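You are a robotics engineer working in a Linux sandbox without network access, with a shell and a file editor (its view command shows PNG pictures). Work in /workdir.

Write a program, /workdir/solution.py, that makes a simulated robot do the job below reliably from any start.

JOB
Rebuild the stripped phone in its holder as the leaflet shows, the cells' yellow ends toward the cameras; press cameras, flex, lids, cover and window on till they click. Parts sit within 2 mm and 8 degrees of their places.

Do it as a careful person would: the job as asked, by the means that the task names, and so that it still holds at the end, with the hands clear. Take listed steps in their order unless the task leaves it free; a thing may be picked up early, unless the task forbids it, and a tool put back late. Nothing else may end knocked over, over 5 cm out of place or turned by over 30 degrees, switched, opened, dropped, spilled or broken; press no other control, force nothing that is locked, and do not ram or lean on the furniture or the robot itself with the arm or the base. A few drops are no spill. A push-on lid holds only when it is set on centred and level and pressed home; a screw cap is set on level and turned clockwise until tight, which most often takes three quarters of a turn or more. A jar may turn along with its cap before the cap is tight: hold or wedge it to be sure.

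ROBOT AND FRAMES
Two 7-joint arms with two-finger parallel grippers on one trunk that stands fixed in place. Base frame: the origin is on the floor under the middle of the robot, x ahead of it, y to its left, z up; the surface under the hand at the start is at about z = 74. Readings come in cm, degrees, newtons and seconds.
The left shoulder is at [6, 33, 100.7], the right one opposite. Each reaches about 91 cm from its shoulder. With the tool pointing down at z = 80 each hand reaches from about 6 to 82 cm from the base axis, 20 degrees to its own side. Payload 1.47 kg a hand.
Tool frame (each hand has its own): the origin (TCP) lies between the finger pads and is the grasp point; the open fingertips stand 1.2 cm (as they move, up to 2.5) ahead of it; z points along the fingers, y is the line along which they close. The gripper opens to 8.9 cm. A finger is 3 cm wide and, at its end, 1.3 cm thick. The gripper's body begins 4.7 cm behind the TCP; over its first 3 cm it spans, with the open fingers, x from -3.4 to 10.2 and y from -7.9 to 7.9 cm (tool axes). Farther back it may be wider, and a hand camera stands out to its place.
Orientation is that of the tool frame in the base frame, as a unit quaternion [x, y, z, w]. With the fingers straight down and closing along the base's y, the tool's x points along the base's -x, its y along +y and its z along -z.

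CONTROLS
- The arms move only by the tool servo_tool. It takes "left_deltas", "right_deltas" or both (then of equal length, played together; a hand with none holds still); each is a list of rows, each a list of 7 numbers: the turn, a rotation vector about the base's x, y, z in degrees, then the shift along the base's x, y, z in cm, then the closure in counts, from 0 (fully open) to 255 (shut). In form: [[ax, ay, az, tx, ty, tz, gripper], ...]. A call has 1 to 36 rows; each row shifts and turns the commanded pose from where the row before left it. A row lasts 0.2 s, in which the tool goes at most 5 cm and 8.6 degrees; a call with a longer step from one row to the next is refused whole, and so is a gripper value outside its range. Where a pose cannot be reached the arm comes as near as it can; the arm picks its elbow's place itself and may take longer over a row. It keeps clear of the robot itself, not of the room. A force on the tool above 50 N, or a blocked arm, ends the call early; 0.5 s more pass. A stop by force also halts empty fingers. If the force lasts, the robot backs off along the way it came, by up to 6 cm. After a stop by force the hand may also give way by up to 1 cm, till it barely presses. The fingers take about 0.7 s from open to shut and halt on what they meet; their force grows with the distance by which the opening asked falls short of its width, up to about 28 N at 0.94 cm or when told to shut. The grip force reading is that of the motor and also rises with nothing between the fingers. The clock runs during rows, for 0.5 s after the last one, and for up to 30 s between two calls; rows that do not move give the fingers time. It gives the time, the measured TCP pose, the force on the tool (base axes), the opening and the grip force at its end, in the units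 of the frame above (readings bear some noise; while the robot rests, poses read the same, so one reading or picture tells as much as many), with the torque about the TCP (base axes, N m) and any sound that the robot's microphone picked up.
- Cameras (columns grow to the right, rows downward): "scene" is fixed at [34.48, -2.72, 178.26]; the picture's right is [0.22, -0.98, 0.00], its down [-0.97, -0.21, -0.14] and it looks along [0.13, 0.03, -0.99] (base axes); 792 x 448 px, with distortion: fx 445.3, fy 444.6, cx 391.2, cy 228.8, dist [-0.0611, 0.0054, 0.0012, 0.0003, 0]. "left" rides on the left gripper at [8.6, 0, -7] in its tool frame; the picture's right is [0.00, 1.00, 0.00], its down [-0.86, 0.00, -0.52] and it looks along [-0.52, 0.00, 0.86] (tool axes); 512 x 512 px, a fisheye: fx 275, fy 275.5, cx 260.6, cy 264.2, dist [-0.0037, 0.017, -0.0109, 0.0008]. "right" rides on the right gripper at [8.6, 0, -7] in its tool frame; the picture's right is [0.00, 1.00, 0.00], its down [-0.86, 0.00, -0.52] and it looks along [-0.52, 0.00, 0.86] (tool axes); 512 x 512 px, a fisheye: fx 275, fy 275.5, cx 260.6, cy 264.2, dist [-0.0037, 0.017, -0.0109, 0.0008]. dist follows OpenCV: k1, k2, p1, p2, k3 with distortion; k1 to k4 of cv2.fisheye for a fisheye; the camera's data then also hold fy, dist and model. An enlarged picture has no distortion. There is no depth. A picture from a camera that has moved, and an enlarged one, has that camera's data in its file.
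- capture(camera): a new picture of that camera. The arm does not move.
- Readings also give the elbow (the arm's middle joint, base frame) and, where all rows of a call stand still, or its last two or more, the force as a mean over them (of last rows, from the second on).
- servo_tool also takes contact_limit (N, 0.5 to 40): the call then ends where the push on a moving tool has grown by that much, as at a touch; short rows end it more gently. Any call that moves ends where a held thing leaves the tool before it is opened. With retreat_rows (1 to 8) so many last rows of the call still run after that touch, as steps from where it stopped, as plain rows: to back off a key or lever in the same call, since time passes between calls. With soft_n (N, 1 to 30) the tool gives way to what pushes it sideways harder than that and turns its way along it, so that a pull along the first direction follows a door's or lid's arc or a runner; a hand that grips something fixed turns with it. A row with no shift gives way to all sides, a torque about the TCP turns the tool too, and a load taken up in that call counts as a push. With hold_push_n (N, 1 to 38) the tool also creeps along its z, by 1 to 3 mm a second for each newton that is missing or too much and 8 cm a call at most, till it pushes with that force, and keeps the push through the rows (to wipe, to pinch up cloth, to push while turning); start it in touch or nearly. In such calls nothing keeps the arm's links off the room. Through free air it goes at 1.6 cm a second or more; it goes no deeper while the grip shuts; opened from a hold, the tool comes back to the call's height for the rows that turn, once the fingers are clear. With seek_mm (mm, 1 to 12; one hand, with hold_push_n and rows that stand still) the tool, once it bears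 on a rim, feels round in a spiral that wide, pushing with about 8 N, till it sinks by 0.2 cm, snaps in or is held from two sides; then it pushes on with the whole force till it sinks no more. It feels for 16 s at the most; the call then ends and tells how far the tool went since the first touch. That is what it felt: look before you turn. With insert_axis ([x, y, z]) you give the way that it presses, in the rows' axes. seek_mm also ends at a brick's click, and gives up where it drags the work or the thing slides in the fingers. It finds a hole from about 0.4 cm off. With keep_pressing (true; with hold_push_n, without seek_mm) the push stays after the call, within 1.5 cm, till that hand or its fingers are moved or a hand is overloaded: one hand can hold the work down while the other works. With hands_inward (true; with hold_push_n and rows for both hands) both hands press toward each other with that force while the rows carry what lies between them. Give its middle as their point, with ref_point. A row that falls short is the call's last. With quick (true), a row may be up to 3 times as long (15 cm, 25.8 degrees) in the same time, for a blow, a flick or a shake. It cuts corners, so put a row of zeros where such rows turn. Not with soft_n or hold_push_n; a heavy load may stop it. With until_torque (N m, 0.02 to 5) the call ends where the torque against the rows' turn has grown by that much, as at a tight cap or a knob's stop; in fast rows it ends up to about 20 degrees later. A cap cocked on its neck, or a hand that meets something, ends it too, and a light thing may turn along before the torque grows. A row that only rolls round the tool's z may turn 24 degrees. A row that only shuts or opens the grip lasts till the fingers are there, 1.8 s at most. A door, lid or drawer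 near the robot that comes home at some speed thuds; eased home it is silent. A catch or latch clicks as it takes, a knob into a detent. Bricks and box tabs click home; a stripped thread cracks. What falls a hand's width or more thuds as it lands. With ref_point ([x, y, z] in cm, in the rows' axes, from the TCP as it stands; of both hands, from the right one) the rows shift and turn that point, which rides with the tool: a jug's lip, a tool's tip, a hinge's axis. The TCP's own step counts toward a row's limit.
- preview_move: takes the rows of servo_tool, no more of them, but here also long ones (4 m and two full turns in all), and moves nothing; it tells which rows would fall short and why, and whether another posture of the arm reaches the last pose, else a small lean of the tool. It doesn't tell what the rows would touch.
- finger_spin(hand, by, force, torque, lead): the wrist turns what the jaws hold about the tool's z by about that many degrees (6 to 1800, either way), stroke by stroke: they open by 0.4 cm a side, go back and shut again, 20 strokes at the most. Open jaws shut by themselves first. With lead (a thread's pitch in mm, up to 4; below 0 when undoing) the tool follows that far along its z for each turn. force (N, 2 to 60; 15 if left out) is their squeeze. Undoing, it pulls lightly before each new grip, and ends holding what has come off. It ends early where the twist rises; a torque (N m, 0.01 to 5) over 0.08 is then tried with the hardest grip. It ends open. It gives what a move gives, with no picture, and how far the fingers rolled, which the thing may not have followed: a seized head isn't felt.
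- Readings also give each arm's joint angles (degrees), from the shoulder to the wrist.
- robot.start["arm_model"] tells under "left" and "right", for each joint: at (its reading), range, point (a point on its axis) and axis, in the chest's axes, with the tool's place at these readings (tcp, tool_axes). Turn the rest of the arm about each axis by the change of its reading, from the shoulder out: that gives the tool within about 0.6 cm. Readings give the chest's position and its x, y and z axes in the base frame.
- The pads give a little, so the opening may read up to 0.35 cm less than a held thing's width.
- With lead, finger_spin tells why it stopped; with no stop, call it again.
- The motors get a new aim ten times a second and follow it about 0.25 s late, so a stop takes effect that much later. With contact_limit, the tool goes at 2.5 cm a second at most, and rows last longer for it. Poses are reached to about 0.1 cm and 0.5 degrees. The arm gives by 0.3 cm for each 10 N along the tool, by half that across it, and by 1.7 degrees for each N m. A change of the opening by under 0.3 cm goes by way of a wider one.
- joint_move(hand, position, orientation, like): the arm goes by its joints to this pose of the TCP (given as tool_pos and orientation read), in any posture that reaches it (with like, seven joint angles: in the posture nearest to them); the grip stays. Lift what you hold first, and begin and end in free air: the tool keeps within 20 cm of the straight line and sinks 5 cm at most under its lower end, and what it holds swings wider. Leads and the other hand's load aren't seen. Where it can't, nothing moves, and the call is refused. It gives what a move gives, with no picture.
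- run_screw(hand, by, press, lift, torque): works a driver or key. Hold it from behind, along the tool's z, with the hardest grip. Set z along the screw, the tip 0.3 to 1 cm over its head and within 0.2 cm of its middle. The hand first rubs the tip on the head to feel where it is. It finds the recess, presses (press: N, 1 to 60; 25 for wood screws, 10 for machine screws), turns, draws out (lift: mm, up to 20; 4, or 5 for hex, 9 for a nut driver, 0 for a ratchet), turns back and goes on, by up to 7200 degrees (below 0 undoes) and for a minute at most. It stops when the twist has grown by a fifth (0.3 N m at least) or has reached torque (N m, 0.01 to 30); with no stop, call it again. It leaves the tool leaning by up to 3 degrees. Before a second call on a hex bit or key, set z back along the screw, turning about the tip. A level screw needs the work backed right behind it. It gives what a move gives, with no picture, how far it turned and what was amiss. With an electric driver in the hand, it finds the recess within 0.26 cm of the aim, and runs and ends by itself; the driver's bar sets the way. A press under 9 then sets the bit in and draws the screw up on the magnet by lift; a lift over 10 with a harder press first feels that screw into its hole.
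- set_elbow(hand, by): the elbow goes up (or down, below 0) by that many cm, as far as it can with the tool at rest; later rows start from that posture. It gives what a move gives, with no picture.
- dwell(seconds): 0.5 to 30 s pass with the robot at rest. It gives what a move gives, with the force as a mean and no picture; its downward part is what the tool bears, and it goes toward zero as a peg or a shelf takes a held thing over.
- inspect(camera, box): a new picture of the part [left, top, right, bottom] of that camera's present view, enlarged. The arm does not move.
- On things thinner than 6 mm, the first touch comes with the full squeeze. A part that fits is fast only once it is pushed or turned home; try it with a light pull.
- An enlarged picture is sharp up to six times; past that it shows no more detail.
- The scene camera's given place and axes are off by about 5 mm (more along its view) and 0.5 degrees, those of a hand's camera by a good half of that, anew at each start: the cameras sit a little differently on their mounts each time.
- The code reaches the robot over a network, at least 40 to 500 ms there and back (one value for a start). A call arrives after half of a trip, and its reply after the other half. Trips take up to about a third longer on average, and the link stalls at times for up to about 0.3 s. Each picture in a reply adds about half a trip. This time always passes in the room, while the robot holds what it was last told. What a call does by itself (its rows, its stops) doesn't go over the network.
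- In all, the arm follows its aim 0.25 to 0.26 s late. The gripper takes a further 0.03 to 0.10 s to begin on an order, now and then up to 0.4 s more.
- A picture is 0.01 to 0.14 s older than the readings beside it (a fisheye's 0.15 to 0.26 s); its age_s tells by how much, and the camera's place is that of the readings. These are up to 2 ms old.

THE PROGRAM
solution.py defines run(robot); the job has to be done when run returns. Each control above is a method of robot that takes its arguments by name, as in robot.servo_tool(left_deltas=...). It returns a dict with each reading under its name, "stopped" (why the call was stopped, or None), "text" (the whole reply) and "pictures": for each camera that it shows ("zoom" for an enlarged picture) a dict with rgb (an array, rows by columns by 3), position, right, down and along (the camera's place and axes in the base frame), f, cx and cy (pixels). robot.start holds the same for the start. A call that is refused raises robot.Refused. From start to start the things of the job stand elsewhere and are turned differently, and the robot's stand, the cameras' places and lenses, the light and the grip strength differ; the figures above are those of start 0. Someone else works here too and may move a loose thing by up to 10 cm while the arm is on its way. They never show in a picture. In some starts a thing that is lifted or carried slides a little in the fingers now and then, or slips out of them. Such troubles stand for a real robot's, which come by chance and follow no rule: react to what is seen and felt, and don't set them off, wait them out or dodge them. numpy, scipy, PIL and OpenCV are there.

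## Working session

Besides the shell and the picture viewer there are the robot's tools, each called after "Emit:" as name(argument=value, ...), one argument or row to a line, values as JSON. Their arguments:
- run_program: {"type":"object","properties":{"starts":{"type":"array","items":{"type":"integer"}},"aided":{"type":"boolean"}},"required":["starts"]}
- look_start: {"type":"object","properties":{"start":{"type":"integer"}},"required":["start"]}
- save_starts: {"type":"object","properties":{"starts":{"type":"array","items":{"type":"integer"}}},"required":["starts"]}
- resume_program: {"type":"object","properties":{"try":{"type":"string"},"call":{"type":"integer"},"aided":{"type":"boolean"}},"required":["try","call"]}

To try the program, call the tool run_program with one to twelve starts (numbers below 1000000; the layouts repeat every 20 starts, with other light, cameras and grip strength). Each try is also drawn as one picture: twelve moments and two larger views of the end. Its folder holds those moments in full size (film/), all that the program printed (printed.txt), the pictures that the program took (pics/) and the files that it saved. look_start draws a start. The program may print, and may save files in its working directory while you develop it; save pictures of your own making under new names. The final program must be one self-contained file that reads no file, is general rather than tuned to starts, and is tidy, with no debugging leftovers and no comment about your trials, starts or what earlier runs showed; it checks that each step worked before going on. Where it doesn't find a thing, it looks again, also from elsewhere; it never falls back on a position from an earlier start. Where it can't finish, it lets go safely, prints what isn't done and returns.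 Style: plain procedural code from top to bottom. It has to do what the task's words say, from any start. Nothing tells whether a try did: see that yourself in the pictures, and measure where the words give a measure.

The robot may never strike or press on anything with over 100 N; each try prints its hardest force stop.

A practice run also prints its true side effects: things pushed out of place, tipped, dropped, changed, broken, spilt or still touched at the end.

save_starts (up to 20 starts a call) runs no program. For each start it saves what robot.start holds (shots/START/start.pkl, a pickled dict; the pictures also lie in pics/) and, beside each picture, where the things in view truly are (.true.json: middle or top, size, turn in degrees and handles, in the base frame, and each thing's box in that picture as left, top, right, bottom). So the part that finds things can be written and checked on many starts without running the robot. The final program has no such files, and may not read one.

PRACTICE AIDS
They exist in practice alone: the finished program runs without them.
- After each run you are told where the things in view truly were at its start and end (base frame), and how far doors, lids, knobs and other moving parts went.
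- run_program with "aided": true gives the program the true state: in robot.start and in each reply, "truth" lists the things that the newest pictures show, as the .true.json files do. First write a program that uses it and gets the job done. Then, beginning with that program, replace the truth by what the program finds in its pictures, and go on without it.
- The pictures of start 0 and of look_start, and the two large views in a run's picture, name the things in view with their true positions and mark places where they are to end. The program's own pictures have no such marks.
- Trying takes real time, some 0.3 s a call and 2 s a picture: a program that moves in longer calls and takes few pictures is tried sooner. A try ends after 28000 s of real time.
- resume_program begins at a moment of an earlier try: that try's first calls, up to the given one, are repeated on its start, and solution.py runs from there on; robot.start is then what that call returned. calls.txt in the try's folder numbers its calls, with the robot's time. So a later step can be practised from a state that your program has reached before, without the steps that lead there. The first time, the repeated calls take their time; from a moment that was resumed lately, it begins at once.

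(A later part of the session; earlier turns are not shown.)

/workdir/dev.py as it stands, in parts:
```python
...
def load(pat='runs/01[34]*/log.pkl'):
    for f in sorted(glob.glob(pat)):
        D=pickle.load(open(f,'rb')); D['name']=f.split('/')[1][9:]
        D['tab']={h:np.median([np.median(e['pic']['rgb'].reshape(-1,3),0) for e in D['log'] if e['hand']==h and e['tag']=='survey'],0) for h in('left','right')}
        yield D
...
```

```bash
cd /workdir; cat src/g_look.py
```

```text
# ---------------------------------------------------------------------------------------------
# Looking about
# ---------------------------------------------------------------------------------------------
# The job is a dict: robot, hands, the busy hand, the holder's pose, the seats that are filled,
# and the loose things seen so far, each a dict of name, pose and score.

OVERVIEW_BOX, SURVEY_BOX, FINGERS_BOX = (130, 40, 390, 300), (150, 4, 370, 224), (112, 140, 412, 440)


def finger_edges():
    """The outline of the open fingers as the hand's camera sees it, in the hand's frame."""
    lines = [((1.4, 4.417, 1.9), (1.4, 4.417, -0.8), (1, -1, 0), 14), ((1, 4.445, -1.058), (-1, 4.445, -1.058), (0, -1, -1), 12),
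             ((-1.5, 4.85, -1.036), (-1.5, 5.15, -1.036), (-1, 0, -1), 6), ((-1.5, 5.2, 0.2), (-1.5, 5.2, -0.9), (-1, 1, 0), 10)]
    rows = []
    for side in (1, -1):
        for *vectors, count in lines:
            start, end, out = np.array(vectors, float) * (1, side, 1)
            rows += [[point, unit(end - start), unit(out), unit(CAMERA[:3, 3]), NONE, unit(np.ones(3))]
                     for point in np.linspace(start, end, count)]
    return np.array(rows)


def table_level(job):
    return job["holder"][2, 3] - FLOOR_HEIGHT


def seat_pose(job, seat):
    return job["holder"] @ pose_at(SEATS[seat][1])


def middle_of(thing):
    return apply(thing["pose"], UP * MODELS[thing["name"]]["height"] / 2)


def phone_solids(job, grow=0.0):
    return [solid for seat in job["filled"] for solid in solids_of(SHAPES[SEATS[seat][0]], seat_pose(job, seat), grow)]


def balance(hand, views):
    """Set the camera's gain so that the table, which fills most of the views, has its usual colour."""
    gain = (TABLE_COLOUR / np.median([np.median(view["rgb"][::4, ::4], (0, 1)) for view in views], 0)).astype(np.float32)
    hand["gain"] = hand["gain"] * gain
    for view in views:
        view["rgb"] *= gain


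def holder_in(view, z, low, high):
    """The holder's pose in the view and the share of its edges that show there."""
    model = MODELS["holder"]
    rough = [match for plan in busy_plans(view, z, low, high) for match in rough_poses(plan, "holder", count=2)]
    fits = [fit([view], model["edges"], model["blocks"], pose @ pose_at(NONE, yaw), (1, 1, 1, 0.5, 0.5, 10), (0.5, 0.3, 0.2, 0.1))
            for _, pose in sorted(rough, key=lambda match: -match[0])[:3] for yaw in (0, 180)]
    return max(fits, key=lambda found: found[1], default=(None, 0.0))


def find_holder(job, hand):
    """Look down from high up, from one place after another, till the holder shows."""
    for x, y in ((44, 7), (56, 7), (44, 22), (56, 20), (44, -8)):
        swing(job, hand, pose_at((x, y * hand["side"], 104), 180))
        job["busy"] = hand
        view = picture_of(job, hand, OVERVIEW_BOX)
        balance(hand, [view])
        pose, share = holder_in(view, 74 + FLOOR_HEIGHT, np.array([15, -50]), np.array([85, 50]))
        if share > 0.7:
            return pose_at(pose[:3, 3], yaw_of(pose))
    raise RuntimeError("the holder was not found")


def calibrate(job, hand):
    """Measure how the camera sits on the hand: its tilt from the level phone, its place from the
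    fingers. Gives the holder's pose as this hand sees it."""
    model, fingers = MODELS["holder"], finger_edges()
    walls = np.concatenate([FLOOR_EDGES, *WALLS.values()])
    mounts, seen = [], []
    for yaw in (45, 135, -135, -45, 90, 180, 0, -90):
        pose = pose_at(job["holder"][:3, 3] + UP * 7.4, hand["side"] * yaw) @ pose_at((5, 0, 0))
        if len(mounts) == 2 or not within_reach(job, hand, pose) or travel(job, hand, pose):
            continue
        move(job, hand, width=OPENING)
        view = picture_of(job, hand, OVERVIEW_BOX)
        holder, _ = holder_in(view, job["holder"][2, 3], job["holder"][:2, 3] - 12, job["holder"][:2, 3] + 12)
        if holder is None:
            continue
        holder, share = fit([view], walls, model["blocks"], holder, (1, 1, 1, 1, 1, 3), (0.08, 0.05, 0.04, 0.03))
        level = turn(np.degrees(np.cross(holder[:3, 2], UP)))
        camera = inverse(view["hand"]) @ pose_at(view["pose"][:3, 3], axes=level @ view["pose"][:3, :3])
        own = dict(picture_of(job, hand, FINGERS_BOX), pose=camera, fingers=[])
        off, fingers_share = fit([own], fingers, [], np.eye(4), (0.5, 0.5, 0.5, 0.08, 0.08, 0.4), (1.0, 0.6, 0.3, 0.15, 0.08, 0.04, 0.03))
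        if min(share, fingers_share) > 0.7:
            mounts.append(inverse(off) @ camera)
            seen.append((view["hand"], inverse(view["pose"]) @ holder))
    if not mounts:
        raise RuntimeError(f"the {hand['name']} camera could not be calibrated")
    hand["mount"] = mean_pose(mounts)
    return [pose @ hand["mount"] @ holder for pose, holder in seen]


def mean_pose(poses):
    axes = Rotation.from_matrix([pose[:3, :3] for pose in poses]).mean().as_matrix()
    return pose_at(np.mean([pose[:3, 3] for pose in poses], 0), axes=axes)


def overhead(job, point):
    """A hand and its pose, as a list, from which its camera looks straight down on the point."""
    middle = job["holder"][:3, 3]
    poses = [pose_at(np.r_[point[:2], middle[2] + 17.4], yaw) @ pose_at((8.6, 0, 0)) for yaw in (0, 90, 180, 270)]
    poses.sort(key=lambda pose: np.linalg.norm(pose[:2, 3] - middle[:2] + (3, 0)))
    hands = sorted(job["hands"], key=lambda hand: -hand["side"] * point[1])
    return [(hand, pose) for hand in hands for pose in poses if within_reach(job, hand, pose)][:1]


def survey_poses(job):
    """A hand and a pose for each view of a grid that covers the table round the holder."""
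    places = [(x, y, 0) for row, y in enumerate((-34, -18, -2, 14, 28)) for x in (16, 2, -12)[::1 - 2 * (row % 2)]]
    return [choice for place in places for choice in overhead(job, job["holder"][:3, 3] + place)]


def wanted(job):
    """The names of the parts that are not in the phone yet, as often as they occur."""
    return [name for seat, (name, _) in SEATS.items() if seat not in job["filled"]]


def stands_on_table(job, view, thing):
    """Toward the leaflet, a part has table round it and a drawing has not."""
    middle, radius = middle_of(thing), MODELS[thing["name"]]["radius"]
    if middle[0] < job["holder"][0, 3] + 19:
        return True
    ring = middle + (radius + 0.8) * turn(np.arange(0, 360, 15)[:, None] * UP)[:, 0]
    colours = colour_index(sample(view["rgb"], project(view, ring)[0][None]))
    return LIKENESS[list(COLOURS).index("table"), colours].mean() > 90


def sightings(view, plans, name, tilts, doubt):
    """The few things in the plans that look most like the part."""
    model = MODELS[name]
    rough = [match for plan in plans for match in rough_poses(plan, name, tilts, count=3 if len(plans) == 1 else 2)]
    for merit, pose in sorted(rough, key=lambda match: -match[0])[:3]:
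        pose, share = track([view], name, pose, doubt, FINE[:3] * max(1, model["size"] / 2.5))
        yield dict(name=name, pose=pose, score=share * np.sqrt(merit * colour_match(view, model, pose)))


def things_in(job, view):
    """Whatever looks like one of the wanted parts on the table, in a view from overhead."""
    middle = job["holder"][:3, 3]
    plans = list(busy_plans(view, table_level(job) + 0.5, middle[:2] - (22, 46), middle[:2] + (29, 42)))
    things = [thing for name in {*wanted(job), "rest"} for thing in sightings(view, plans, name, (0,), (1, 1, 0.3, 2, 2, 20))]
    for thing in things:
        x, y, _ = np.abs(apply(inverse(job["holder"]), middle_of(thing)))
        if (x < 8.2 and y < 3.8) or (x < 0.8 and y < 7.2):
            thing["score"] *= 0.5
    return [thing for thing in things if thing["score"] > 0.15 and stands_on_table(job, view, thing) and not is_fitted(job, thing)]


def things_on_phone(job, view, name):
    """Whatever looks like the part on the phone or its holder, in a view from overhead."""
    plan = plan_round(view, job["holder"][:3, 3] + UP * (MODELS[name]["height"] + 0.2), np.array([10.0, 7.0]))
    things = sightings(view, [plan], name, (0, 18), (1, 1, 0.7, 8, 8, 20))
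    return [thing for thing in things if thing["score"] > 0.15 and not is_fitted(job, thing)]


def is_fitted(job, thing):
    """Whether the sighting is of a part that already sits in the phone."""
    return any(SEATS[seat][0] == thing["name"] and np.linalg.norm((seat_pose(job, seat) - thing["pose"])[:2, 3]) < 1.2
               and abs(wrap(yaw_of(thing["pose"]) - yaw_of(job["holder"]), 180)) < 10 for seat in job["filled"])


def remember(job, things):
    """Add sightings to what is known, best first, each thing once."""
    kept = []
    for thing in sorted(job["loose"] + things, key=lambda thing: -thing["score"]):
        if not any(other["name"] == thing["name"] and covers(other, middle_of(thing), 0.3) for other in kept):
            kept.append(thing)
    job["loose"] = kept


def covers(thing, point, margin=0.0):
    """Whether the thing lies over or under the point."""
    flat = pose_at(middle_of(thing), yaw_of(thing["pose"]))
    return depth_in(SHAPES[thing["name"]][0], apply(inverse(flat), point)) > -margin


def believed(job):
    """The sightings that best account for the parts: no more of a kind than there are, and none
    that is only a poorer reading of another."""
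    left, chosen = wanted(job) + ["rest"], []
    for second_round in (False, True):
        for thing in job["loose"]:
            shared = any(covers(other, middle_of(thing)) for other in chosen)
            if thing["name"] in left and not any(other is thing for other in chosen) and (second_round or not shared):
                left.remove(thing["name"])
                chosen.append(thing)
    return chosen


def forget(job, thing):
    job["loose"] = [other for other in job["loose"] if other is not thing]


def survey(job):
    """Look over the whole table, first with the busy hand and then with the other."""
    poses = survey_poses(job)
    for hand in sorted(job["hands"], key=lambda hand: hand is not job["busy"]):
        own = [pose for chosen, pose in poses if chosen is hand][::-hand["side"]]
        views = [picture_of(job, hand, SURVEY_BOX) for pose in own[::-1] if not travel(job, hand, pose)]
        if views:
            balance(hand, views)
        for view in views:
            remember(job, things_in(job, view))


def track(views, name, pose, doubt, reaches=FINE):
    """Fit a part's edges from a near guess."""
    return fit(views, MODELS[name]["edges"], SHAPES[name], pose, doubt, reaches)


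def recognise(views, name, pose, doubt, reaches):
    """Fit a part from a near guess, and score the fit by its colours too."""
    pose, share = track(views, name, pose, doubt, reaches)
    return pose, share * min(1.0, 2.5 * np.mean([colour_match(view, MODELS[name], pose) for view in views]))


def lying_flat(job, view, thing):
    """The best fit of the thing as lying flat on the table near where it was seen."""
    name, table = thing["name"], table_level(job)
    model = MODELS[name]
    plan = plan_round(view, np.r_[middle_of(thing)[:2], table + model["height"]], model["radius"] + 1.5)
    fits = [recognise([view], name, pose, (1, 1, 0.12, 0.4, 0.4, 20), FINE * max(1, model["size"] / 2.5))
            for _, pose in rough_poses(plan, name, count=2)]
    return max(fits, key=lambda found: found[1], default=(thing["pose"], 0.0))


def lying_anyhow(views, thing, guess):
    """The best fit of the thing at any height and tilt, from views of different sides."""
    name = thing["name"]
    model = MODELS[name]
    reaches, doubt = FINE * max(1, model["size"] / 2.5), (1, 1, 1, 15, 15, 20)
    tilts = (0, 18, 35, 50) if model["radius"] < 2.5 else (0, 12)
    fits = [recognise(views, name, guess, doubt, (0.3, *reaches))]
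    for view in views:
        plan = plan_round(view, middle_of(thing) + UP * 0.4, model["radius"] + 1.5)
        for _, pose in rough_poses(plan, name, tilts, count=2):
            pose, _ = track([view], name, pose, doubt, reaches[:3])
            sight = unit(view["pose"][:3, 3] - pose[:3, 3])
            starts = [shifted(pose, sight * along) for along in np.arange(-1.2, 1.3, 0.3)]
            pose = max(starts, key=lambda start: track(views, name, start, np.full(6, 0.01), (0.15,))[1])
            fits.append(recognise(views, name, pose, doubt, (0.25, *reaches)))
    return max(fits, key=lambda found: found[1])


def is_flat(job, pose):
    return abs(pose[2, 3] - table_level(job)) < 0.25 and tilt_of(pose) < 2.5


def viewpoints(job, hand, point):
    """Poses at the travel height from which the hand's camera sees the point past open fingers."""
    level = np.r_[point[:2], travel_height(job)]
    poses = [pose_at(level, yaw_of(hand["aim"]) + yaw) @ pose_at((ahead, 0, 0))
             for ahead in (0, 8, -5) for yaw in (0, 90, -90, 45, -45, 135, -135, 180)]
    return [pose for pose in poses if within_reach(job, hand, pose)]


def second_view(job, hand, first, point, radius):
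    """A view of the point from another side than the first, as a list; empty if there is none."""
    for pose in viewpoints(job, hand, point):
        if np.linalg.norm(apply(pose, CAMERA[:3, 3]) - first["pose"][:3, 3]) > 7 and not travel(job, hand, pose):
            return [look_at(job, hand, point, radius)]
    return []


def measure(job, hand, thing):
    """Measure the thing from where the hand is, and from a second side unless it plainly lies
    flat on the table. Gives whether it is there; if not, it is forgotten."""
    if hand["asked"] < OPENING:
        move(job, hand, width=OPENING)
    radius = 1.15 * MODELS[thing["name"]]["radius"] + 1.5
    view = look_at(job, hand, middle_of(thing), radius)
    pose, score = lying_flat(job, view, thing)
    if score < 0.78 or not is_flat(job, pose) or crowded(job, thing):
        pose, score = lying_anyhow([view] + second_view(job, hand, view, middle_of(thing), radius), thing, pose)
    if score < 0.45:
        forget(job, thing)
        return False
    flat = is_flat(job, pose)
    thing.update(pose=pose_at(np.r_[pose[:2, 3], table_level(job)], yaw_of(pose)) if flat else pose, flat=flat, score=1 + score)
    remember(job, [])
    return True


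def footprint(thing, margin):
    """Points round the thing's outline as seen from above, at a margin from it."""
    _, _, length, width, radius = SHAPES[thing["name"]][0][:5]
    points = [point for point, _ in outline(length + 2 * margin, width + 2 * margin, radius + margin, 0.3)]
    return apply(pose_at(middle_of(thing), yaw_of(thing["pose"])), points)


def obstacles(job, but=None):
    solids = solids_of(SHAPES["holder"] + FIXTURES, job["holder"]) + phone_solids(job)
    for thing in believed(job):
        if thing is not but:
            solids += solids_of(SHAPES[thing["name"]], thing["pose"], 0.05)
    return solids


def crowded(job, thing):
    """Whether the thing is so near another that one may lie on the other."""
    points = np.r_[footprint(thing, 0.3), [middle_of(thing)]]
    return top_under(points, obstacles(job, thing), 0.0) > 0


def sight_phone(job, view, solids):
    """The phone's pose in a close view, from its holder, its empty pockets and its parts."""
    edges = [HOLDER_EDGES] + [walls for seat, walls in WALLS.items() if seat not in job["filled"]]
    for seat in job["filled"]:
        placed = moved_edges(MODELS[SEATS[seat][0]]["edges"], pose_at(SEATS[seat][1]))
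        edges.append(placed[placed[:, 0, 2] > 0.4])
    shifts = grid((-0.13, 0, 0.13), (-0.13, 0, 0.13)) @ view["pose"][:3, :3].T
    doubt = (0.1, 0.1, 0.07, 0.08, 0.08, 0.08)
    return fit_among([view], np.concatenate(edges), SHAPES["holder"], job["holder"], doubt, phone_solids(job, -0.02) + solids, shifts)
```

```bash
cd /workdir; cat src/h_handle.py src/i_place.py
```

```text
# ---------------------------------------------------------------------------------------------
# Gripping
# ---------------------------------------------------------------------------------------------

SLACK = 0.5             # by which the fingers are wider than a part as they come down over it
SQUEEZE = 0.45          # by which they are asked to be narrower, for about 11 N
LEAST_DEPTH = 0.33      # the pads begin 0.2 above the fingertips


def grips_on(job, name, pose, solids, slack):
    """The ways to take a part at the pose by its highest block. Each has a point between the
    fingertips, level with the block's top, and the room for the fingers below that point."""
    blocks = sorted((block for block in SHAPES[name] if block[6] > block[5]), key=lambda block: block[6])
    x, y, length, width, _, _, top, _ = blocks[-1]
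    solids = solids + solids_of(blocks[:-1], pose)
    grips = []
    for yaw in range(0, 360, 15 if period_of(name) == 1 else 90):
        span, across = (length, width) if yaw % 180 == 0 else (width, length)
        if across > 6:
            continue
        axes = pose[:3, :3] @ turn(UP * yaw)
        slant = np.arcsin(abs(axes[2, 1]))
        centred = pose_at(apply(pose, (x, y, top)), np.degrees(np.arctan2(-axes[0, 1], axes[1, 1])))
        spare = 1.0 if period_of(name) == 1 else min(abs(FINGER_WIDTH - span) / 2 + 0.2, 1.0)
        outer = np.linspace(across / 2 + 0.05, (across + slack) / 2 + FINGER_THICKNESS, 7)
        prints = grid(np.linspace(-0.5, 0.5, 17) * (FINGER_WIDTH + 0.25), np.r_[outer, -outer])
        for offset in np.linspace(-spare, spare, 9):
            point = centred @ pose_at((offset, 0, 0))
            room = point[2, 3] - top_under(apply(point, prints), solids, table_level(job))
            grips.append(dict(yaw=yaw, offset=offset, point=point, width=across, room=room, slant=slant, lean=0,
                              need=LEAST_DEPTH + across / 2 * np.sin(slant)))
    return grips


def leaned(grip, lean):
    """The grip with the hand leaning about the line along which it closes."""
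    return dict(grip, point=grip["point"] @ pose_at(NONE, axes=turn((0, lean, 0))), lean=lean)


def hand_at(grip, depth):
    """The hand's pose when its tips reach the depth below the grip's point."""
    corner = np.sin(np.radians(abs(grip["lean"]))) * FINGER_WIDTH / 2
    return shifted(grip["point"] @ pose_at(UP * tip_drop(grip["width"])), UP * (corner - depth))


def above(job, pose):
    return at_height(pose, travel_height(job))


def strain(job, hand, pose):
    """A small cost for a stretched arm, a wrung wrist and a change of hands; infinite if the
    hand cannot come down on the pose."""
    if not (within_reach(job, hand, pose) and within_reach(job, hand, above(job, pose))):
        return np.inf
    out = np.linalg.norm(pose[:2, 3] - SHOULDER[:2] * (1, hand["side"]))
    roll = posture(hand, pose)[6]
    return 0.004 * max(out - 55, 0) + 0.0003 * abs(roll) + 0.03 * (hand is not job["busy"])


def cheapest(plans):
    return min((plan for plan in plans if plan["cost"] < np.inf), key=lambda plan: plan["cost"], default=None)


def plan_fitting(job, thing, seat):
    """The best hand and grip for taking a part that lies flat straight to its seat, or None."""
    name, solids = thing["name"], obstacles(job, thing)
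    takes = [grip for grip in grips_on(job, name, thing["pose"], solids, SLACK) if grip["room"] > LEAST_DEPTH]
    puts = grips_on(job, name, seat_pose(job, seat), solids, 0.3)
    plans = []
    for hand in job["hands"]:
        own = [[(grip, strain(job, hand, hand_at(grip, 0.4))) for grip in grips] for grips in (takes, puts)]
        for take, take_cost in own[0]:
            for put, put_cost in own[1]:
                if abs(take["offset"] - put["offset"]) < 1e-6 and (take["yaw"] - put["yaw"]) % period_of(name) == 0:
                    depth = min(take["room"], float(np.clip(put["room"] - 0.05, 0.45, 0.6)))
                    gap = max(depth - put["room"], 0)
                    camera = np.linalg.norm(apply(put["point"], CAMERA[:3, 3])[:2] - job["holder"][:2, 3])
                    cost = gap + max(0.4 - depth, 0) + 0.08 * abs(take["offset"]) + 0.004 * camera + take_cost + put_cost
                    plans.append(dict(cost=cost, hand=hand, take=take, put=put, depth=depth, gap=gap))
    return cheapest(plans)


def plan_taking(job, thing):
    """The best hand and grip for only lifting the part, or None. To reach far the hand may lean."""
    plans = []
    for upright in grips_on(job, thing["name"], thing["pose"], obstacles(job, thing), SLACK):
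        depth = min(upright["room"], max(min(MODELS[thing["name"]]["height"] + 0.05, 0.6), upright["need"] + 0.25))
        cost = 3 * max(upright["need"] + 0.07 - depth, 0) + upright["slant"] + 0.08 * abs(upright["offset"])
        for hand in job["hands"]:
            for lean in (0, 4, -4, 8, -8, 12, -12):
                grip = leaned(upright, lean)
                effort = strain(job, hand, hand_at(grip, depth))
                if effort < np.inf:
                    plans.append(dict(cost=cost + effort + 0.03 * abs(lean), hand=hand, take=grip, depth=max(depth, grip["need"])))
                    break
    return cheapest(plans)


def holding(hand):
    return width_of(hand) > hand["asked"] + SQUEEZE / 3


def take(job, thing, plan):
    """Grip the thing as planned and lift it. Gives its pose in the hand's frame, or None."""
    hand, grip, name, depth = plan["hand"], plan["take"], thing["name"], plan["depth"]
    radius = MODELS[name]["radius"] + 0.9
    goal = hand_at(grip, depth)
    if (np.abs(above(job, goal) - hand["aim"]).max() > 0.3 or hand is not job["busy"]) and travel(job, hand, above(job, goal)):
        return None
    move(job, hand, above(job, goal), grip["width"] + SLACK + 0.3 * (not thing["flat"]), rest=0)
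    move(job, hand, shifted(goal, UP * (depth + 0.5 + 2 * grip["slant"])), step=0.5, contact_limit=5)

    # Centre the fingers on the part as it lies now.
    view = look_at(job, hand, middle_of(thing), radius)
    doubt = (0.3, 0.3, 0.05, 0.2, 0.2, 3) if thing["flat"] else (0.3, 0.3, 0.1, 1, 1, 2)
    pose, share = track([view], name, thing["pose"], doubt, (0.3, *FINE))
    if share < 0.45:
        return None
    miss = (pose @ inverse(thing["pose"]) @ goal - view["hand"])[:3, 3]
    twist = wrap(yaw_of(pose) - yaw_of(thing["pose"])) * (period_of(name) > 1)
    goal = pose_at(hand["aim"][:3, 3] + miss, axes=turn(UP * twist) @ hand["aim"][:3, :3])
    move(job, hand, at_height(goal, hand["aim"][2, 3]), rest=0)

    # Take the depth from a touch on what the part lies on, where the fingers have room for that.
    spare, push = grip["room"] - depth, {}
    if thing["flat"] and spare < 0.4:
        move(job, hand, shifted(goal, -UP * (spare + 0.3)), step=0.1, contact_limit=2)
        if spare > 0.12:
            move(job, hand, shifted(hand["aim"], UP * spare), rest=0)
        else:
            depth, push = grip["room"], dict(wait=4, hold_push_n=1.5)
    else:
        move(job, hand, goal, step=0.1, contact_limit=2)
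    move(job, hand, width=grip["width"] * np.cos(grip["slant"]) - SQUEEZE, rest=3, **push)
    if not holding(hand) or width_of(hand) > grip["width"] + 0.25 + grip["slant"]:
        return None

    move(job, hand, shifted(hand["aim"], UP * 1.2), step=0.4)
    held = inverse(hand_at(grip, depth - 0.02)) @ thing["pose"]
    if thing["flat"]:
        view = look_at(job, hand, apply(hand["aim"] @ held, UP * 0.3), radius)
        pose, share = track([view], name, view["hand"] @ held, (0.2, 0.2, 0.04, 1, 1, 1.5), (0.25, *FINE))
        held = inverse(view["hand"]) @ pose if share > 0.45 else None
    return held if holding(hand) else None


def let_go(job, hand):
    """Open the fingers a little and lift them clear."""
    move(job, hand, width=max(width_of(hand) + 0.4, hand["asked"]), rest=2)
    move(job, hand, shifted(hand["aim"], UP * 1.0), step=0.5, rest=0)
    rise(job, hand)


def free_places(job, hand, thing, held):
    """Poses of the hand that would lay the held thing on bare table, the roomiest and nearest first."""
    solids, middle = obstacles(job, thing), job["holder"][:3, 3]
    _, _, length, width = SHAPES[thing["name"]][0][:4]
    flat = pose_at(apply(held, NONE), yaw_of(held))
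    for margin in (3.0, 2.0, 0.8):
        area = grid(np.arange(-length / 2 - margin, length / 2 + margin + 0.2, 0.4), np.arange(-width / 2 - margin, width / 2 + margin + 0.2, 0.4))
        plans = []
        for spot in middle + grid(np.arange(-13, 10, 2), np.arange(-28, 29, 2)):
            for yaw in (0, 90, 180, 270):
                pose = pose_at(np.r_[spot[:2], table_level(job) - held[2, 3]], yaw)
                far = np.linalg.norm(spot[:2] - SHOULDER[:2] * (1, -1))
                cost = strain(job, hand, pose) + 0.003 * np.linalg.norm(spot - hand["aim"][:3, 3]) + 0.05 * max(far - 62, 0)
                plans.append((cost, pose))
        for cost, pose in sorted(plans, key=lambda plan: plan[0]):
            points = apply(pose @ flat, area)
            if cost < 0.5 and points[:, 0].min() > middle[0] - 19 and top_under(points, solids, 0.0) == 0:
                yield pose


def lay_down(job, hand, thing, held):
    """Lay the held thing on a free place."""
    pose = next(free_places(job, hand, thing, held), at_height(hand["aim"], table_level(job) - held[2, 3]))
    if not travel(job, hand, above(job, pose)) or holding(hand):
        move(job, hand, at_height(hand["aim"], pose[2, 3] + 2.0), step=1.0, rest=0, contact_limit=4)
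        move(job, hand, at_height(hand["aim"], pose[2, 3] - 1.0), step=0.15, contact_limit=2)
    lying = hand["aim"] @ held
    let_go(job, hand)
    forget(job, thing)
    job["loose"].insert(0, dict(name=thing["name"], pose=pose_at(np.r_[lying[:2, 3], table_level(job)], yaw_of(lying)), score=0.95))


def clear_sightings(job, thing):
    """Forget a part that has been taken up, and the poorer readings of it."""
    job["loose"] = [other for other in job["loose"] if other is not thing and (other["score"] > 0.5 or not covers(thing, middle_of(other), 0.5))]


def set_aside(job, thing):
    """Take the thing from wherever it lies, and lay it flat where there is room round it."""
    plan = plan_taking(job, thing)
    held = take(job, thing, plan) if plan else None
    if held is not None:
        clear_sightings(job, thing)
        lay_down(job, plan["hand"], thing, held)
    elif plan:
        thing.pop("flat")
        let_go(job, plan["hand"])


# ---------------------------------------------------------------------------------------------
# Fitting a part
# ---------------------------------------------------------------------------------------------

def sight_held(job, hand, name, held):
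    """From one view of both, the held part's pose in the phone's frame, how far it has slid in
    the fingers, and how well the view bears that out."""
    model = MODELS[name]
    view = look_at(job, hand, apply(hand["aim"] @ held, UP * 0.2), model["radius"] + 2.2)
    pose, score = track([view], name, view["hand"] @ held, (0.1, 0.1, 0.03, 1, 1, 1))
    phone, share = sight_phone(job, view, solids_of(model["blocks"], pose, 0.06))
    return inverse(phone) @ pose, np.linalg.norm((pose - view["hand"] @ held)[:3, 3]), min(score, share)


def clearance(job, seat, plan):
    """How high over its seat the part can be moved about without touching anything."""
    thing = dict(name=SEATS[seat][0], pose=seat_pose(job, seat))
    points = np.r_[footprint(thing, 0.2), footprint(thing, 0.0) / 2 + middle_of(thing) / 2]
    return max(top_under(points, obstacles(job), 0.0) - thing["pose"][2, 3], plan["gap"]) + 0.22


def line_up(job, hand, seat, target, held):
    """Bring the held part to a pose in the phone's frame. Gives whether it is still well held."""
    name = SEATS[seat][0]
    for attempt in range(8):
        seen, slid, score = sight_held(job, hand, name, held)
        if slid > 0.15 or score < 0.4 or not holding(hand):
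            return False
        miss = job["holder"][:3, :3] @ (target - seen)[:3, 3]
        twist = wrap(yaw_of(target) - yaw_of(seen)) * (period_of(name) > 1)
        if np.abs(miss[:2]).max() + np.radians(abs(twist)) * MODELS[name]["radius"] / 2 < 0.045 + 0.008 * attempt:
            break
        lean = turn(np.r_[0.2 * np.cos(2.4 * attempt), 0.2 * np.sin(2.4 * attempt), 0])
        part = apply(hand["aim"] @ held, NONE)
        axes = lean @ turn(UP * (yaw_of(hand["aim"]) + twist))
        move(job, hand, pose_at(part + miss * (0.85, 0.85, 0.5) - axes @ held[:3, 3], axes=axes))
    return True


def put_in(job, seat, plan, held):
    """Carry the held part to its seat, line it up and set it down. Gives whether that was done."""
    hand, name = plan["hand"], SEATS[seat][0]
    yaw = plan["put"]["yaw"] + (yaw_of(held) if period_of(name) == 1 else -plan["take"]["yaw"])
    clear = clearance(job, seat, plan)
    target = pose_at(np.add(SEATS[seat][1], UP * clear), yaw)
    goal = job["holder"] @ target @ inverse(held)
    goal = pose_at(goal[:3, 3], yaw_of(goal))
    if travel(job, hand, above(job, goal)) or move(job, hand, goal, step=0.5, contact_limit=4)["stopped"] and not holding(hand):
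        return False
    for attempt in range(4):
        if not line_up(job, hand, seat, target, held):
            return False
        start = hand["aim"]
        move(job, hand, shifted(start, -UP * (clear + 0.3)), step=0.08, contact_limit=3)
        seen, _, _ = sight_held(job, hand, name, held)
        sunk = seen[2, 3] - SEATS[seat][1][2] < 0.05
        if sunk or attempt == 3 or np.abs((seen - target)[:2, 3]).max() < 0.085 + 0.01 * attempt:
            break
        move(job, hand, shifted(start, job["holder"][:3, :3] @ (target - seen)[:3, 3] * (0.5, 0.5, 0)))
    let_go(job, hand)
    return True


def sight_seated(job, hand, seat):
    """The part's pose in the frame of its seat, from a slanting view and a steep one, and how
    well they bear that out."""
    name, place = SEATS[seat][0], seat_pose(job, seat)
    model, others = MODELS[name], phone_solids(job, -0.02)
    rise(job, hand, OPENING)
    views = [look_at(job, hand, place[:3, 3], model["radius"] + 2.2)]
    views += second_view(job, hand, views[0], place[:3, 3], model["radius"] + 2.2)
    for view in views:
        back = job["holder"] @ inverse(sight_phone(job, view, solids_of(model["blocks"], place, 0.25))[0])
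        view["pose"] = back @ view["pose"]
    edges = model["edges"][model["edges"][:, 0, 2] > 0.3]
    shifts = [NONE, UP * 0.13, *(turn(UP * yaw) @ (far, 0, 0.15) for yaw in range(0, 360, 45) for far in (0.2, 0.45))]
    pose, share = fit_among(views, edges, model["blocks"], place, (0.3, 0.3, 0.3, 6, 6, 4), others, shifts)
    return inverse(place) @ pose, share


def press_pose(job, seat, along):
    """A hand and its pose for pressing on the part with shut fingertips, at a place along its
    length, so that they miss its neighbours as far as may be."""
    name = SEATS[seat][0]
    x, y, _, _, _, _, top, _ = max(SHAPES[name], key=lambda block: block[6])
    spot = seat_pose(job, seat) @ pose_at((x + along, y, top))
    prints = grid(np.linspace(-1.65, 1.65, 12), np.linspace(-1.35, 1.35, 10))
    solids, plans = phone_solids(job), []
    for hand in job["hands"]:
        for yaw in (0, 90, 180, 270):
            for offset in grid((0, -0.5, 0.5, -1, 1), (0, -0.6, 0.6)):
                tips = spot @ pose_at(NONE, yaw) @ pose_at(offset)
                room = tips[2, 3] - top_under(apply(tips, prints), solids, 0.0)
                pose = shifted(tips, UP * tip_drop(0))
                plans.append(dict(cost=max(0.15 - room, 0) * 4 + 0.05 * np.linalg.norm(offset) + strain(job, hand, pose), hand=hand, pose=pose))
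    best = cheapest(plans)
    return best["hand"], best["pose"]


def press(job, seat, along, force, drag=NONE):
    """Press on the part with the force; with a drag, slide it that far under the fingertips."""
    hand, pose = press_pose(job, seat, along)
    pose = shifted(pose, -drag)
    if travel(job, hand, above(job, pose)):
        return
    move(job, hand, width=0, rest=0)
    move(job, hand, shifted(pose, UP * 1.2), step=0.5, rest=0, contact_limit=force)
    move(job, hand, shifted(pose, -UP * (0.5 + force / 30)), step=0.1, contact_limit=force)
    if drag.any():
        move(job, hand, shifted(hand["aim"], drag + 0.05 * unit(drag)), step=0.04, wait=3, rest=3, hold_push_n=force)
        move(job, hand, shifted(hand["aim"], UP * 0.5), step=0.05, rest=0)
    rise(job, hand)


def settle(job, seat, clicks):
    """Slide the part into its seat if it rides on a wall, and press it home where the job asks
    for that or it stands proud. Gives whether it sits."""
    name, presses = SEATS[seat][0], 0
    spots = (0, 0.4, -0.4) if MODELS[name]["radius"] > 3.5 else (0,)
    for _ in range(6):
        off, share = sight_seated(job, job["busy"], seat)
        miss, twist = np.hypot(*off[:2, 3]), abs(wrap(yaw_of(off), period_of(name)))
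        if share < 0.5 or miss > 0.8 or twist > 15:
            return False
        level = off[2, 3] < 0.085 and tilt_of(off) < 4.5
        clicked = seat not in CLICKING or presses > (job["clicks"] == clicks)
        if miss < 0.12 and twist < 5 and level and clicked:
            return True
        if miss > 0.12:
            press(job, seat, 0, 3, job["holder"][:3, :3] @ off[:3, 3] * (-1, -1, 0))
        else:
            presses += 1
            for spot in spots:
                press(job, seat, spot * SHAPES[name][0][2], min(12 * presses, 25))
    return False
```

```bash
cd /workdir; cat src/j_run.py tape.py traces.py
```

```text
# ---------------------------------------------------------------------------------------------
# The job
# ---------------------------------------------------------------------------------------------

def look_closely(job, thing, seat=None):
    """Measure the thing from over its likely grip, or else from near by. Gives whether it is there."""
    plan = (seat and plan_fitting(job, thing, seat)) or plan_taking(job, thing)
    choices = [(hand, pose) for hand in job["hands"] for pose in viewpoints(job, hand, middle_of(thing))]
    if plan:
        choices.insert(0, (plan["hand"], above(job, hand_at(plan["take"], 0.4))))
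    for hand, pose in choices:
        if not travel(job, hand, pose):
            return measure(job, hand, thing)
    forget(job, thing)
    return False


def confirm(job, seat, least):
    """The best sighting of the seat's part that a close look bears out, or None."""
    while True:
        thing = next((thing for thing in believed(job) if thing["name"] == SEATS[seat][0] and thing["score"] > least), None)
        if thing is None or look_closely(job, thing, seat):
            return thing
        job["missed"] = middle_of(thing)


def glance(job, hand, pose):
    if not travel(job, hand, pose):
        remember(job, things_in(job, picture_of(job, hand, SURVEY_BOX)))


def views_by_distance(job, point):
    def distance(choice):
        return np.linalg.norm(apply(choice[1], CAMERA[:3, 3])[:2] - point[:2]) + 6 * (choice[0] is not job["busy"])

    return sorted(survey_poses(job), key=distance)


def spread_out(job):
    """Lay aside every part that leans or lies on something, the highest first, and look at what
    was under it."""
    for _ in range(12):
        for thing in believed(job):
            if thing["name"] != "rest" and "flat" not in thing and (thing["score"] < 0.5 or crowded(job, thing)):
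                look_closely(job, thing)
        raised = [thing for thing in believed(job) if not thing.get("flat", True)]
        if not raised:
            return
        thing = max(raised, key=lambda thing: middle_of(thing)[2])
        place = middle_of(thing)
        for other in believed(job):
            if other is not thing and np.linalg.norm(middle_of(other) - place) < MODELS[thing["name"]]["radius"] + 4:
                other.pop("flat", None)
        set_aside(job, thing)
        glance(job, *views_by_distance(job, place)[0])


def search_phone(job, name):
    for hand, pose in overhead(job, job["holder"][:3, 3]):
        if not travel(job, hand, pose):
            remember(job, things_on_phone(job, picture_of(job, hand, SURVEY_BOX), name))


def locate(job, seat):
    """Find the seat's part: where it was seen, else from one view after another, else under the cover."""
    thing = confirm(job, seat, 0.3)
    if thing is None:
        search_phone(job, SEATS[seat][0])
        thing = confirm(job, seat, 0.4)
    for hand, pose in views_by_distance(job, job["missed"]):
        if thing is None:
            glance(job, hand, pose)
            thing = confirm(job, seat, 0.3)
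    thing = thing or confirm(job, seat, 0.15)
    cover = None if thing or "cover" not in wanted(job) else confirm(job, "cover", 0.4)
    if cover:
        place = middle_of(cover)
        set_aside(job, cover)
        glance(job, *views_by_distance(job, place)[0])
        thing = confirm(job, seat, 0.15)
    return thing


def install(job, seat):
    """Fetch the seat's part and fit it. Gives whether it sits."""
    searches = 0
    for _ in range(8):
        thing = locate(job, seat)
        searches += thing is None
        if searches == 2:
            break
        if thing is None:
            continue
        plan = plan_fitting(job, thing, seat) if thing["flat"] else None
        if plan is None:
            set_aside(job, thing)
            continue
        hand, clicks = plan["hand"], job["clicks"]
        held = take(job, thing, plan)
        if held is None:
            let_go(job, hand)
            continue
        clear_sightings(job, thing)
        if put_in(job, seat, plan, held):
            if settle(job, seat, clicks):
                return True
        elif holding(hand):
            lay_down(job, hand, thing, held)
        job["missed"] = hand["aim"][:3, 3]
    return False


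def prepare(job):
    """Find the holder, measure both cameras on it, and look over the table."""
    right, left = job["hands"]
    park(job, left)
    job["holder"] = find_holder(job, right)
    seen = calibrate(job, right)
    park(job, right)
    find_holder(job, left)
    holder = mean_pose(seen + calibrate(job, left))
    job.update(holder=pose_at(holder[:3, 3], yaw_of(holder)), missed=holder[:3, 3])
    survey(job)


def withdraw(job):
    """Set down whatever the busy hand still holds, and take the hand away from the work."""
    hand = job["busy"]
    if hand is None or job["holder"] is None:
        return
    if holding(hand):
        move(job, hand, at_height(hand["aim"], table_level(job) + 1.5), step=0.3, contact_limit=3)
        let_go(job, hand)
    park(job, hand)


def run(robot):
    hands = [new_hand(robot.start, name) for name in ("right", "left")]
    job = dict(robot=robot, hands=hands, busy=None, holder=None, filled=[], loose=[], clicks=0)
    try:
        prepare(job)
        spread_out(job)
        for seat in SEATS:
            if not install(job, seat):
                raise RuntimeError(f"the {seat} could not be fitted")
            job["filled"].append(seat)
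    except (RuntimeError, robot.Refused) as trouble:
        print(f"Stopped: {trouble}. Not done:", ", ".join(seat for seat in SEATS if seat not in job["filled"]))
    withdraw(job)


# ======== development only: logging, tracing, replay ========
import pickle as _pk, time as _tm, os as _os, glob as _gl, json as _js, sys as _sy
np.set_printoptions(precision=2, suppress=True, linewidth=220)
_OUT = []
def say(*a):
    _OUT.append(' '.join(str(x) for x in a))
def P(p):
    return None if p is None else '%s y%.1f t%.1f' % (p[:3, 3].round(2), yaw_of(p), tilt_of(p))
class EndOfTape(Exception): pass
class Tape:
    def __init__(s, robot, old=None, upto=None):
        s.robot, s.log, s.old = robot, [], None
        if old:
            D = _pk.load(open(old + '/tape.pkl', 'rb')); s.old = D['log'][:upto]; s.start = D['start']
        else:
            s.start = robot.start
        s.Refused = robot.Refused if robot else ValueError
    def __getattr__(s, name):
        def call(**kw):
            n = len(s.log)
            if s.old is not None and n < len(s.old):
                e = s.old[n]
                if e['name'] != name: raise EndOfTape('diverged at %d: %s for %s' % (n, name, e['name']))
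                s.log.append(e); r = dict(e['r'])
                if 'refused' in r: raise s.Refused(r['refused'])
                r['pictures'] = {k: dict(p, rgb=cv2.imdecode(p['rgb'], 1)) for k, p in r['pictures'].items()}
            else:
                if s.robot is None: raise EndOfTape('end')
                try: r = getattr(s.robot, name)(**kw)
                except s.Refused as x:
                    s.log.append(dict(name=name, kw=kw, r=dict(refused=str(x)))); say('   REFUSED', str(x)[:200]); raise
                keep = dict(r, pictures={k: dict(p, rgb=cv2.imencode('.jpg' if _JPG else '.png', p['rgb'], [cv2.IMWRITE_JPEG_QUALITY, 98])[1]) for k, p in r.get('pictures', {}).items()})
                s.log.append(dict(name=name, kw=kw, r=keep))
            extra = [l for l in r['text'].split('\n') if not l.startswith(('t:', 'left_', 'right_', 'chest')) and 'joints allow a turn' not in l and ' so far: ' not in l and not l.startswith('head pan')]
            extra = [l.replace('the force on the tool changed by as much as was asked; the commanded pose now lies on the row\'s line, as far along as the tool got', 'TOUCH').replace(' (right hand)', '').replace(' (left hand)', '') for l in extra]
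            if extra and name != 'inspect' and extra[-1].split(': ')[-1] != 'TOUCH' or 'heard' in r['text']: say('   #%d' % (n + 1), name, ' | '.join(extra)[:260])
            if 't' in r: s.last = r
            return r
        return call
_JPG = False
def trace(name, show):
    f = globals()[name]
    def g(*a, **k):
        r = f(*a, **k)
        try: say('#%d %s' % (len(_T.log), name), show(r, *a))
        except Exception as x: say(name, 'trace error', repr(x))
        return r
    globals()[name] = g
def main(robot, old=None, upto=None):
    global _T
    _T = Tape(robot, old, upto); t0 = _tm.process_time()
    try: _run(_T)
    except EndOfTape as x:
        import traceback; say('END', x, [f.name for f in traceback.extract_tb(x.__traceback__)][2:])
    except Exception:
        import traceback; say(traceback.format_exc()); print(traceback.format_exc()[-600:])
    say('cpu %.0f calls %d t %.0f' % (_tm.process_time() - t0, len(_T.log), _T.last['t']))
    if robot is not None:
        st = dict(_T.start, pictures={k: dict(p, rgb=p['rgb'] if k != 'scene' else None) for k, p in _T.start['pictures'].items()})
        _pk.dump(dict(log=_T.log, start=st), open('tape.pkl', 'wb')); open('trace.txt', 'w').write('\n'.join(_OUT) + '\n'); print(_OUT[-1])
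_run = run
RESUME = None
def run(robot):
    main(robot, *(RESUME or ()))
def TH(t): return '%s %.2f %s' % (t['name'], t['score'], middle_of(t)[:2].round(1))
def PL(r): return r and '%s take %d put %s off %.2f w %.1f room %.2f/%.2f depth %.2f gap %.2f lean %d slant %.0f' % (r['hand']['name'], r['take']['yaw'], r.get('put', {}).get('yaw'), r['take']['offset'], r['take']['width'], r['take']['room'], r.get('put', {}).get('room', 0), r['depth'], r.get('gap', 0), r['take']['lean'], np.degrees(r['take']['slant']))
trace('calibrate', lambda r, job, hand: '%s %s %s | %s' % (hand['name'], (hand['mount'] - CAMERA)[:3, 3], turn_of(hand['mount'] @ inverse(CAMERA)), [P(p) for p in r]))
trace('survey', lambda r, job: '; '.join(TH(t) for t in believed(job)))
trace('glance', lambda r, job, hand, pose: P(pose))
trace('lying_flat', lambda r, job, view, thing: '%s -> %s %.2f' % (TH(thing), P(r[0]), r[1]))
trace('lying_anyhow', lambda r, views, thing, g: '%s %d views -> %s %.2f' % (thing['name'], len(views), P(r[0]), r[1]))
trace('take', lambda r, job, thing, plan: '%s %s => %s w %.2f' % (thing['name'], PL(plan), P(r), _T.last[plan['hand']['name'] + '_width']) + ('' if r is None else ' depth %.2f' % (r[2, 3] + MODELS[thing['name']]['height'] + tip_drop(plan['take']['width']))))
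trace('lay_down', lambda r, job, hand, thing, held: TH(job['loose'][0]))
trace('sight_held', lambda r, job, hand, name, held: '%s slid %.2f %.2f' % (P(shifted(r[0], -min((np.array(v[1]) for v in SEATS.values() if v[0] == name), key=lambda p: np.linalg.norm(p - r[0][:3, 3])))), r[1], r[2]))
trace('sight_seated', lambda r, job, hand, seat: '%s %s %.2f' % (seat, P(r[0]), r[1]))
trace('press', lambda r, job, seat, along, force, drag=None: '%s %.1f %d drag %s clicks %d' % (seat, along, force, drag, job['clicks']))
trace('settle', lambda r, job, seat, clicks: 'SETTLED %s %s' % (seat, r))
trace('things_on_phone', lambda r, job, view, name: '; '.join(TH(t) for t in r))
```

```bash
cd /workdir
export OMP_NUM_THREADS=1; cat > t34.py <<'E'
import pickle, numpy as np
np.set_printoptions(precision=2, suppress=True, linewidth=200)
S = pickle.load(open('shots/0/start.pkl','rb'))
for h in ('left','right'):
    M = S['arm_model'][h]
    print(h, M.keys() if isinstance(M, dict) else type(M))
    print(M)
E
python3 t34.py | cut -c1-1800; cat dev.py | head -40; cat rp.py; cat summ.py; cat exp4.py | head -50
```

```text
import glob,pickle,os
for f in sorted(glob.glob('/workdir/src/*.py')): exec(compile(open(f).read(),f,'exec'))
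np.set_printoptions(precision=3,suppress=True,linewidth=220)
NAME={'battery cell':'cell','vibration motor':'motor','flex bridge':'flex','copper shield lid':'copper lid','teal back cover':'cover','camera window':'window'}
def short(n): return NAME.get(n,n)
def rawview(e,tab=None):
    p=e['pic']; R=np.stack([p['right'],p['down'],p['along']],1); U,_,V=np.linalg.svd(R); R=U@V
    h=e['hand']; T=pose_at(e['r'][h+'_tool_pos'],axes=R@CAMR.T)
    C=(np.array(p['position'])+apply(T,[8.6,0,-7]))/2
    rgb=p['rgb'].astype('f4')
    if tab is not None: rgb=rgb*(TABLE_COLOUR/tab).astype('f4')
    return dict(rgb=rgb,pose=pose_at(C,axes=R),f=p['f'],centre=np.array([p['cx'],p['cy']]))
CAMR=np.array([[0,-.8557,-.5175],[1,0,0],[0,-.5175,.8557]])
def draw(view,items,rot=True):
    im=np.clip(view['rgb'],0,255).astype('u1')[...,::-1].copy()
    for edges,blocks,pose,col,*so in items:
        sh=visible_edges(view,edges,pose,blocks,so[0] if so else ())
        for u in project(view,apply(pose,sh[:,0]))[0]: cv2.circle(im,(int(u[0]*16),int(u[1]*16)),20,col,-1,cv2.LINE_AA,4)
    return im[::-1,::-1].copy() if rot else im
def sheet(ims,size=340,out='tmp/m.png',labels=None,n=None):
    ims=[cv2.resize(i,(size,size),interpolation=cv2.INTER_AREA) for i in ims]
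    for i,l in zip(ims,labels or []): cv2.putText(i,l,(3,14),0,.45,(0,255,255),1)
    n=n or min(len(ims),1700//size)
    while len(ims)%n: ims.append(ims[0]*0)
    cv2.imwrite(out,np.vstack([np.hstack(ims[i:i+n]) for i in range(0,len(ims),n)]))
def load(pat='runs/01[34]*/log.pkl'):
    for f in sorted(glob.glob(pat)):
        D=pickle.load(open(f,'rb')); D['name']=f.split('/')[1][9:]
        D['tab']={h:np.median([np.median(e['pic']['rgb'].reshape(-1,3),0) for e in D['log'] if e['hand']==h and e['tag']=='survey'],0) for h in('left','right')}
        yield D
exec(open('/workdir/gba.py').read())
# replay a run with hooks:  exec(open('rp.py').read()); rp(dir, own=True, hooks=...)
import sys,os
def rp(d,own=True,upto=None,setup=None):
    G={}
    exec(compile(open(d+'/solution.py' if own else '/workdir/solution.py').read(),'solution.py','exec'),G)
    G['VIEWS']=[]
    f=G['picture_of']
    def pic(job,hand,box):
        v=f(job,hand,box); G['JOB']=job; G['VIEWS'].append((len(G['_T'].log),dict(v,rgb=v['rgb'].clip(0,255).astype('u1'),aim=hand['aim'].copy(),name=hand['name'],filled=list(job['filled'])))); return v
    G['picture_of']=pic
    if setup: setup(G)
    G['main'](None,d,upto)
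    G['V']={n:v for n,v in G['VIEWS']}
    return G
import sys,glob,re
for d in sorted(glob.glob('runs/%s_start*'%sys.argv[1]),key=lambda d:int(d.split('start')[1])):
    try: T=open(d+'/trace.txt').read().split('\n')
    except Exception: print(d,'no trace'); continue
    ok=sum('SETTLED' in l and 'True' in l for l in T)
    ev=[]
    for l in T:
        n=l.split()[0] if l.strip() else ''
        if 'SETTLED' in l and 'False' in l: ev.append(n+' UNSETTLED '+' '.join(l.split()[3:-1]))
        elif 'left the tool' in l: ev.append(n+' slip')
        elif ' take ' in l and '=> None' in l: ev.append(n+' takefail '+l.split()[2])
        elif 'lay_down' in l: ev.append(n+' aside '+l.split()[2])
        elif re.search(r'drag \[',l): ev.append(n+' drag '+l.split()[2])
        elif 'REFUSED' in l: ev.append('refused')
        elif 'leant' in l or 'hardest' in l or 'above' in l or 'blocked' in l: ev.append(l.strip()[:110])
        elif 'Traceback' in l: ev.append('TRACEBACK')
        elif 'things_on_phone' in l: ev.append(n+' search')
        elif 'roll_over' in l or 'shove' in l: ev.append(' '.join(l.split()[:4]))
    print(d[5:],'ok',ok,T[-2],'|',open(d+'/printed.txt').read()[:90].replace('\n',' ') if ok<15 else '','; '.join(ev)[:700])
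_sh = sight_held
def sight_held(job, hand, name, held):
    r = _sh(job, hand, name, held)
    return (shifted(r[0], np.array([0, -0.1, 0])), *r[1:]) if len(_T.log) == 205 else rTraceback (most recent call last):
  File "/workdir/t34.py", line 5, in <module>
    M = S['arm_model'][h]
        ~^^^^^^^^^^^^^
KeyError: 'arm_model'
```

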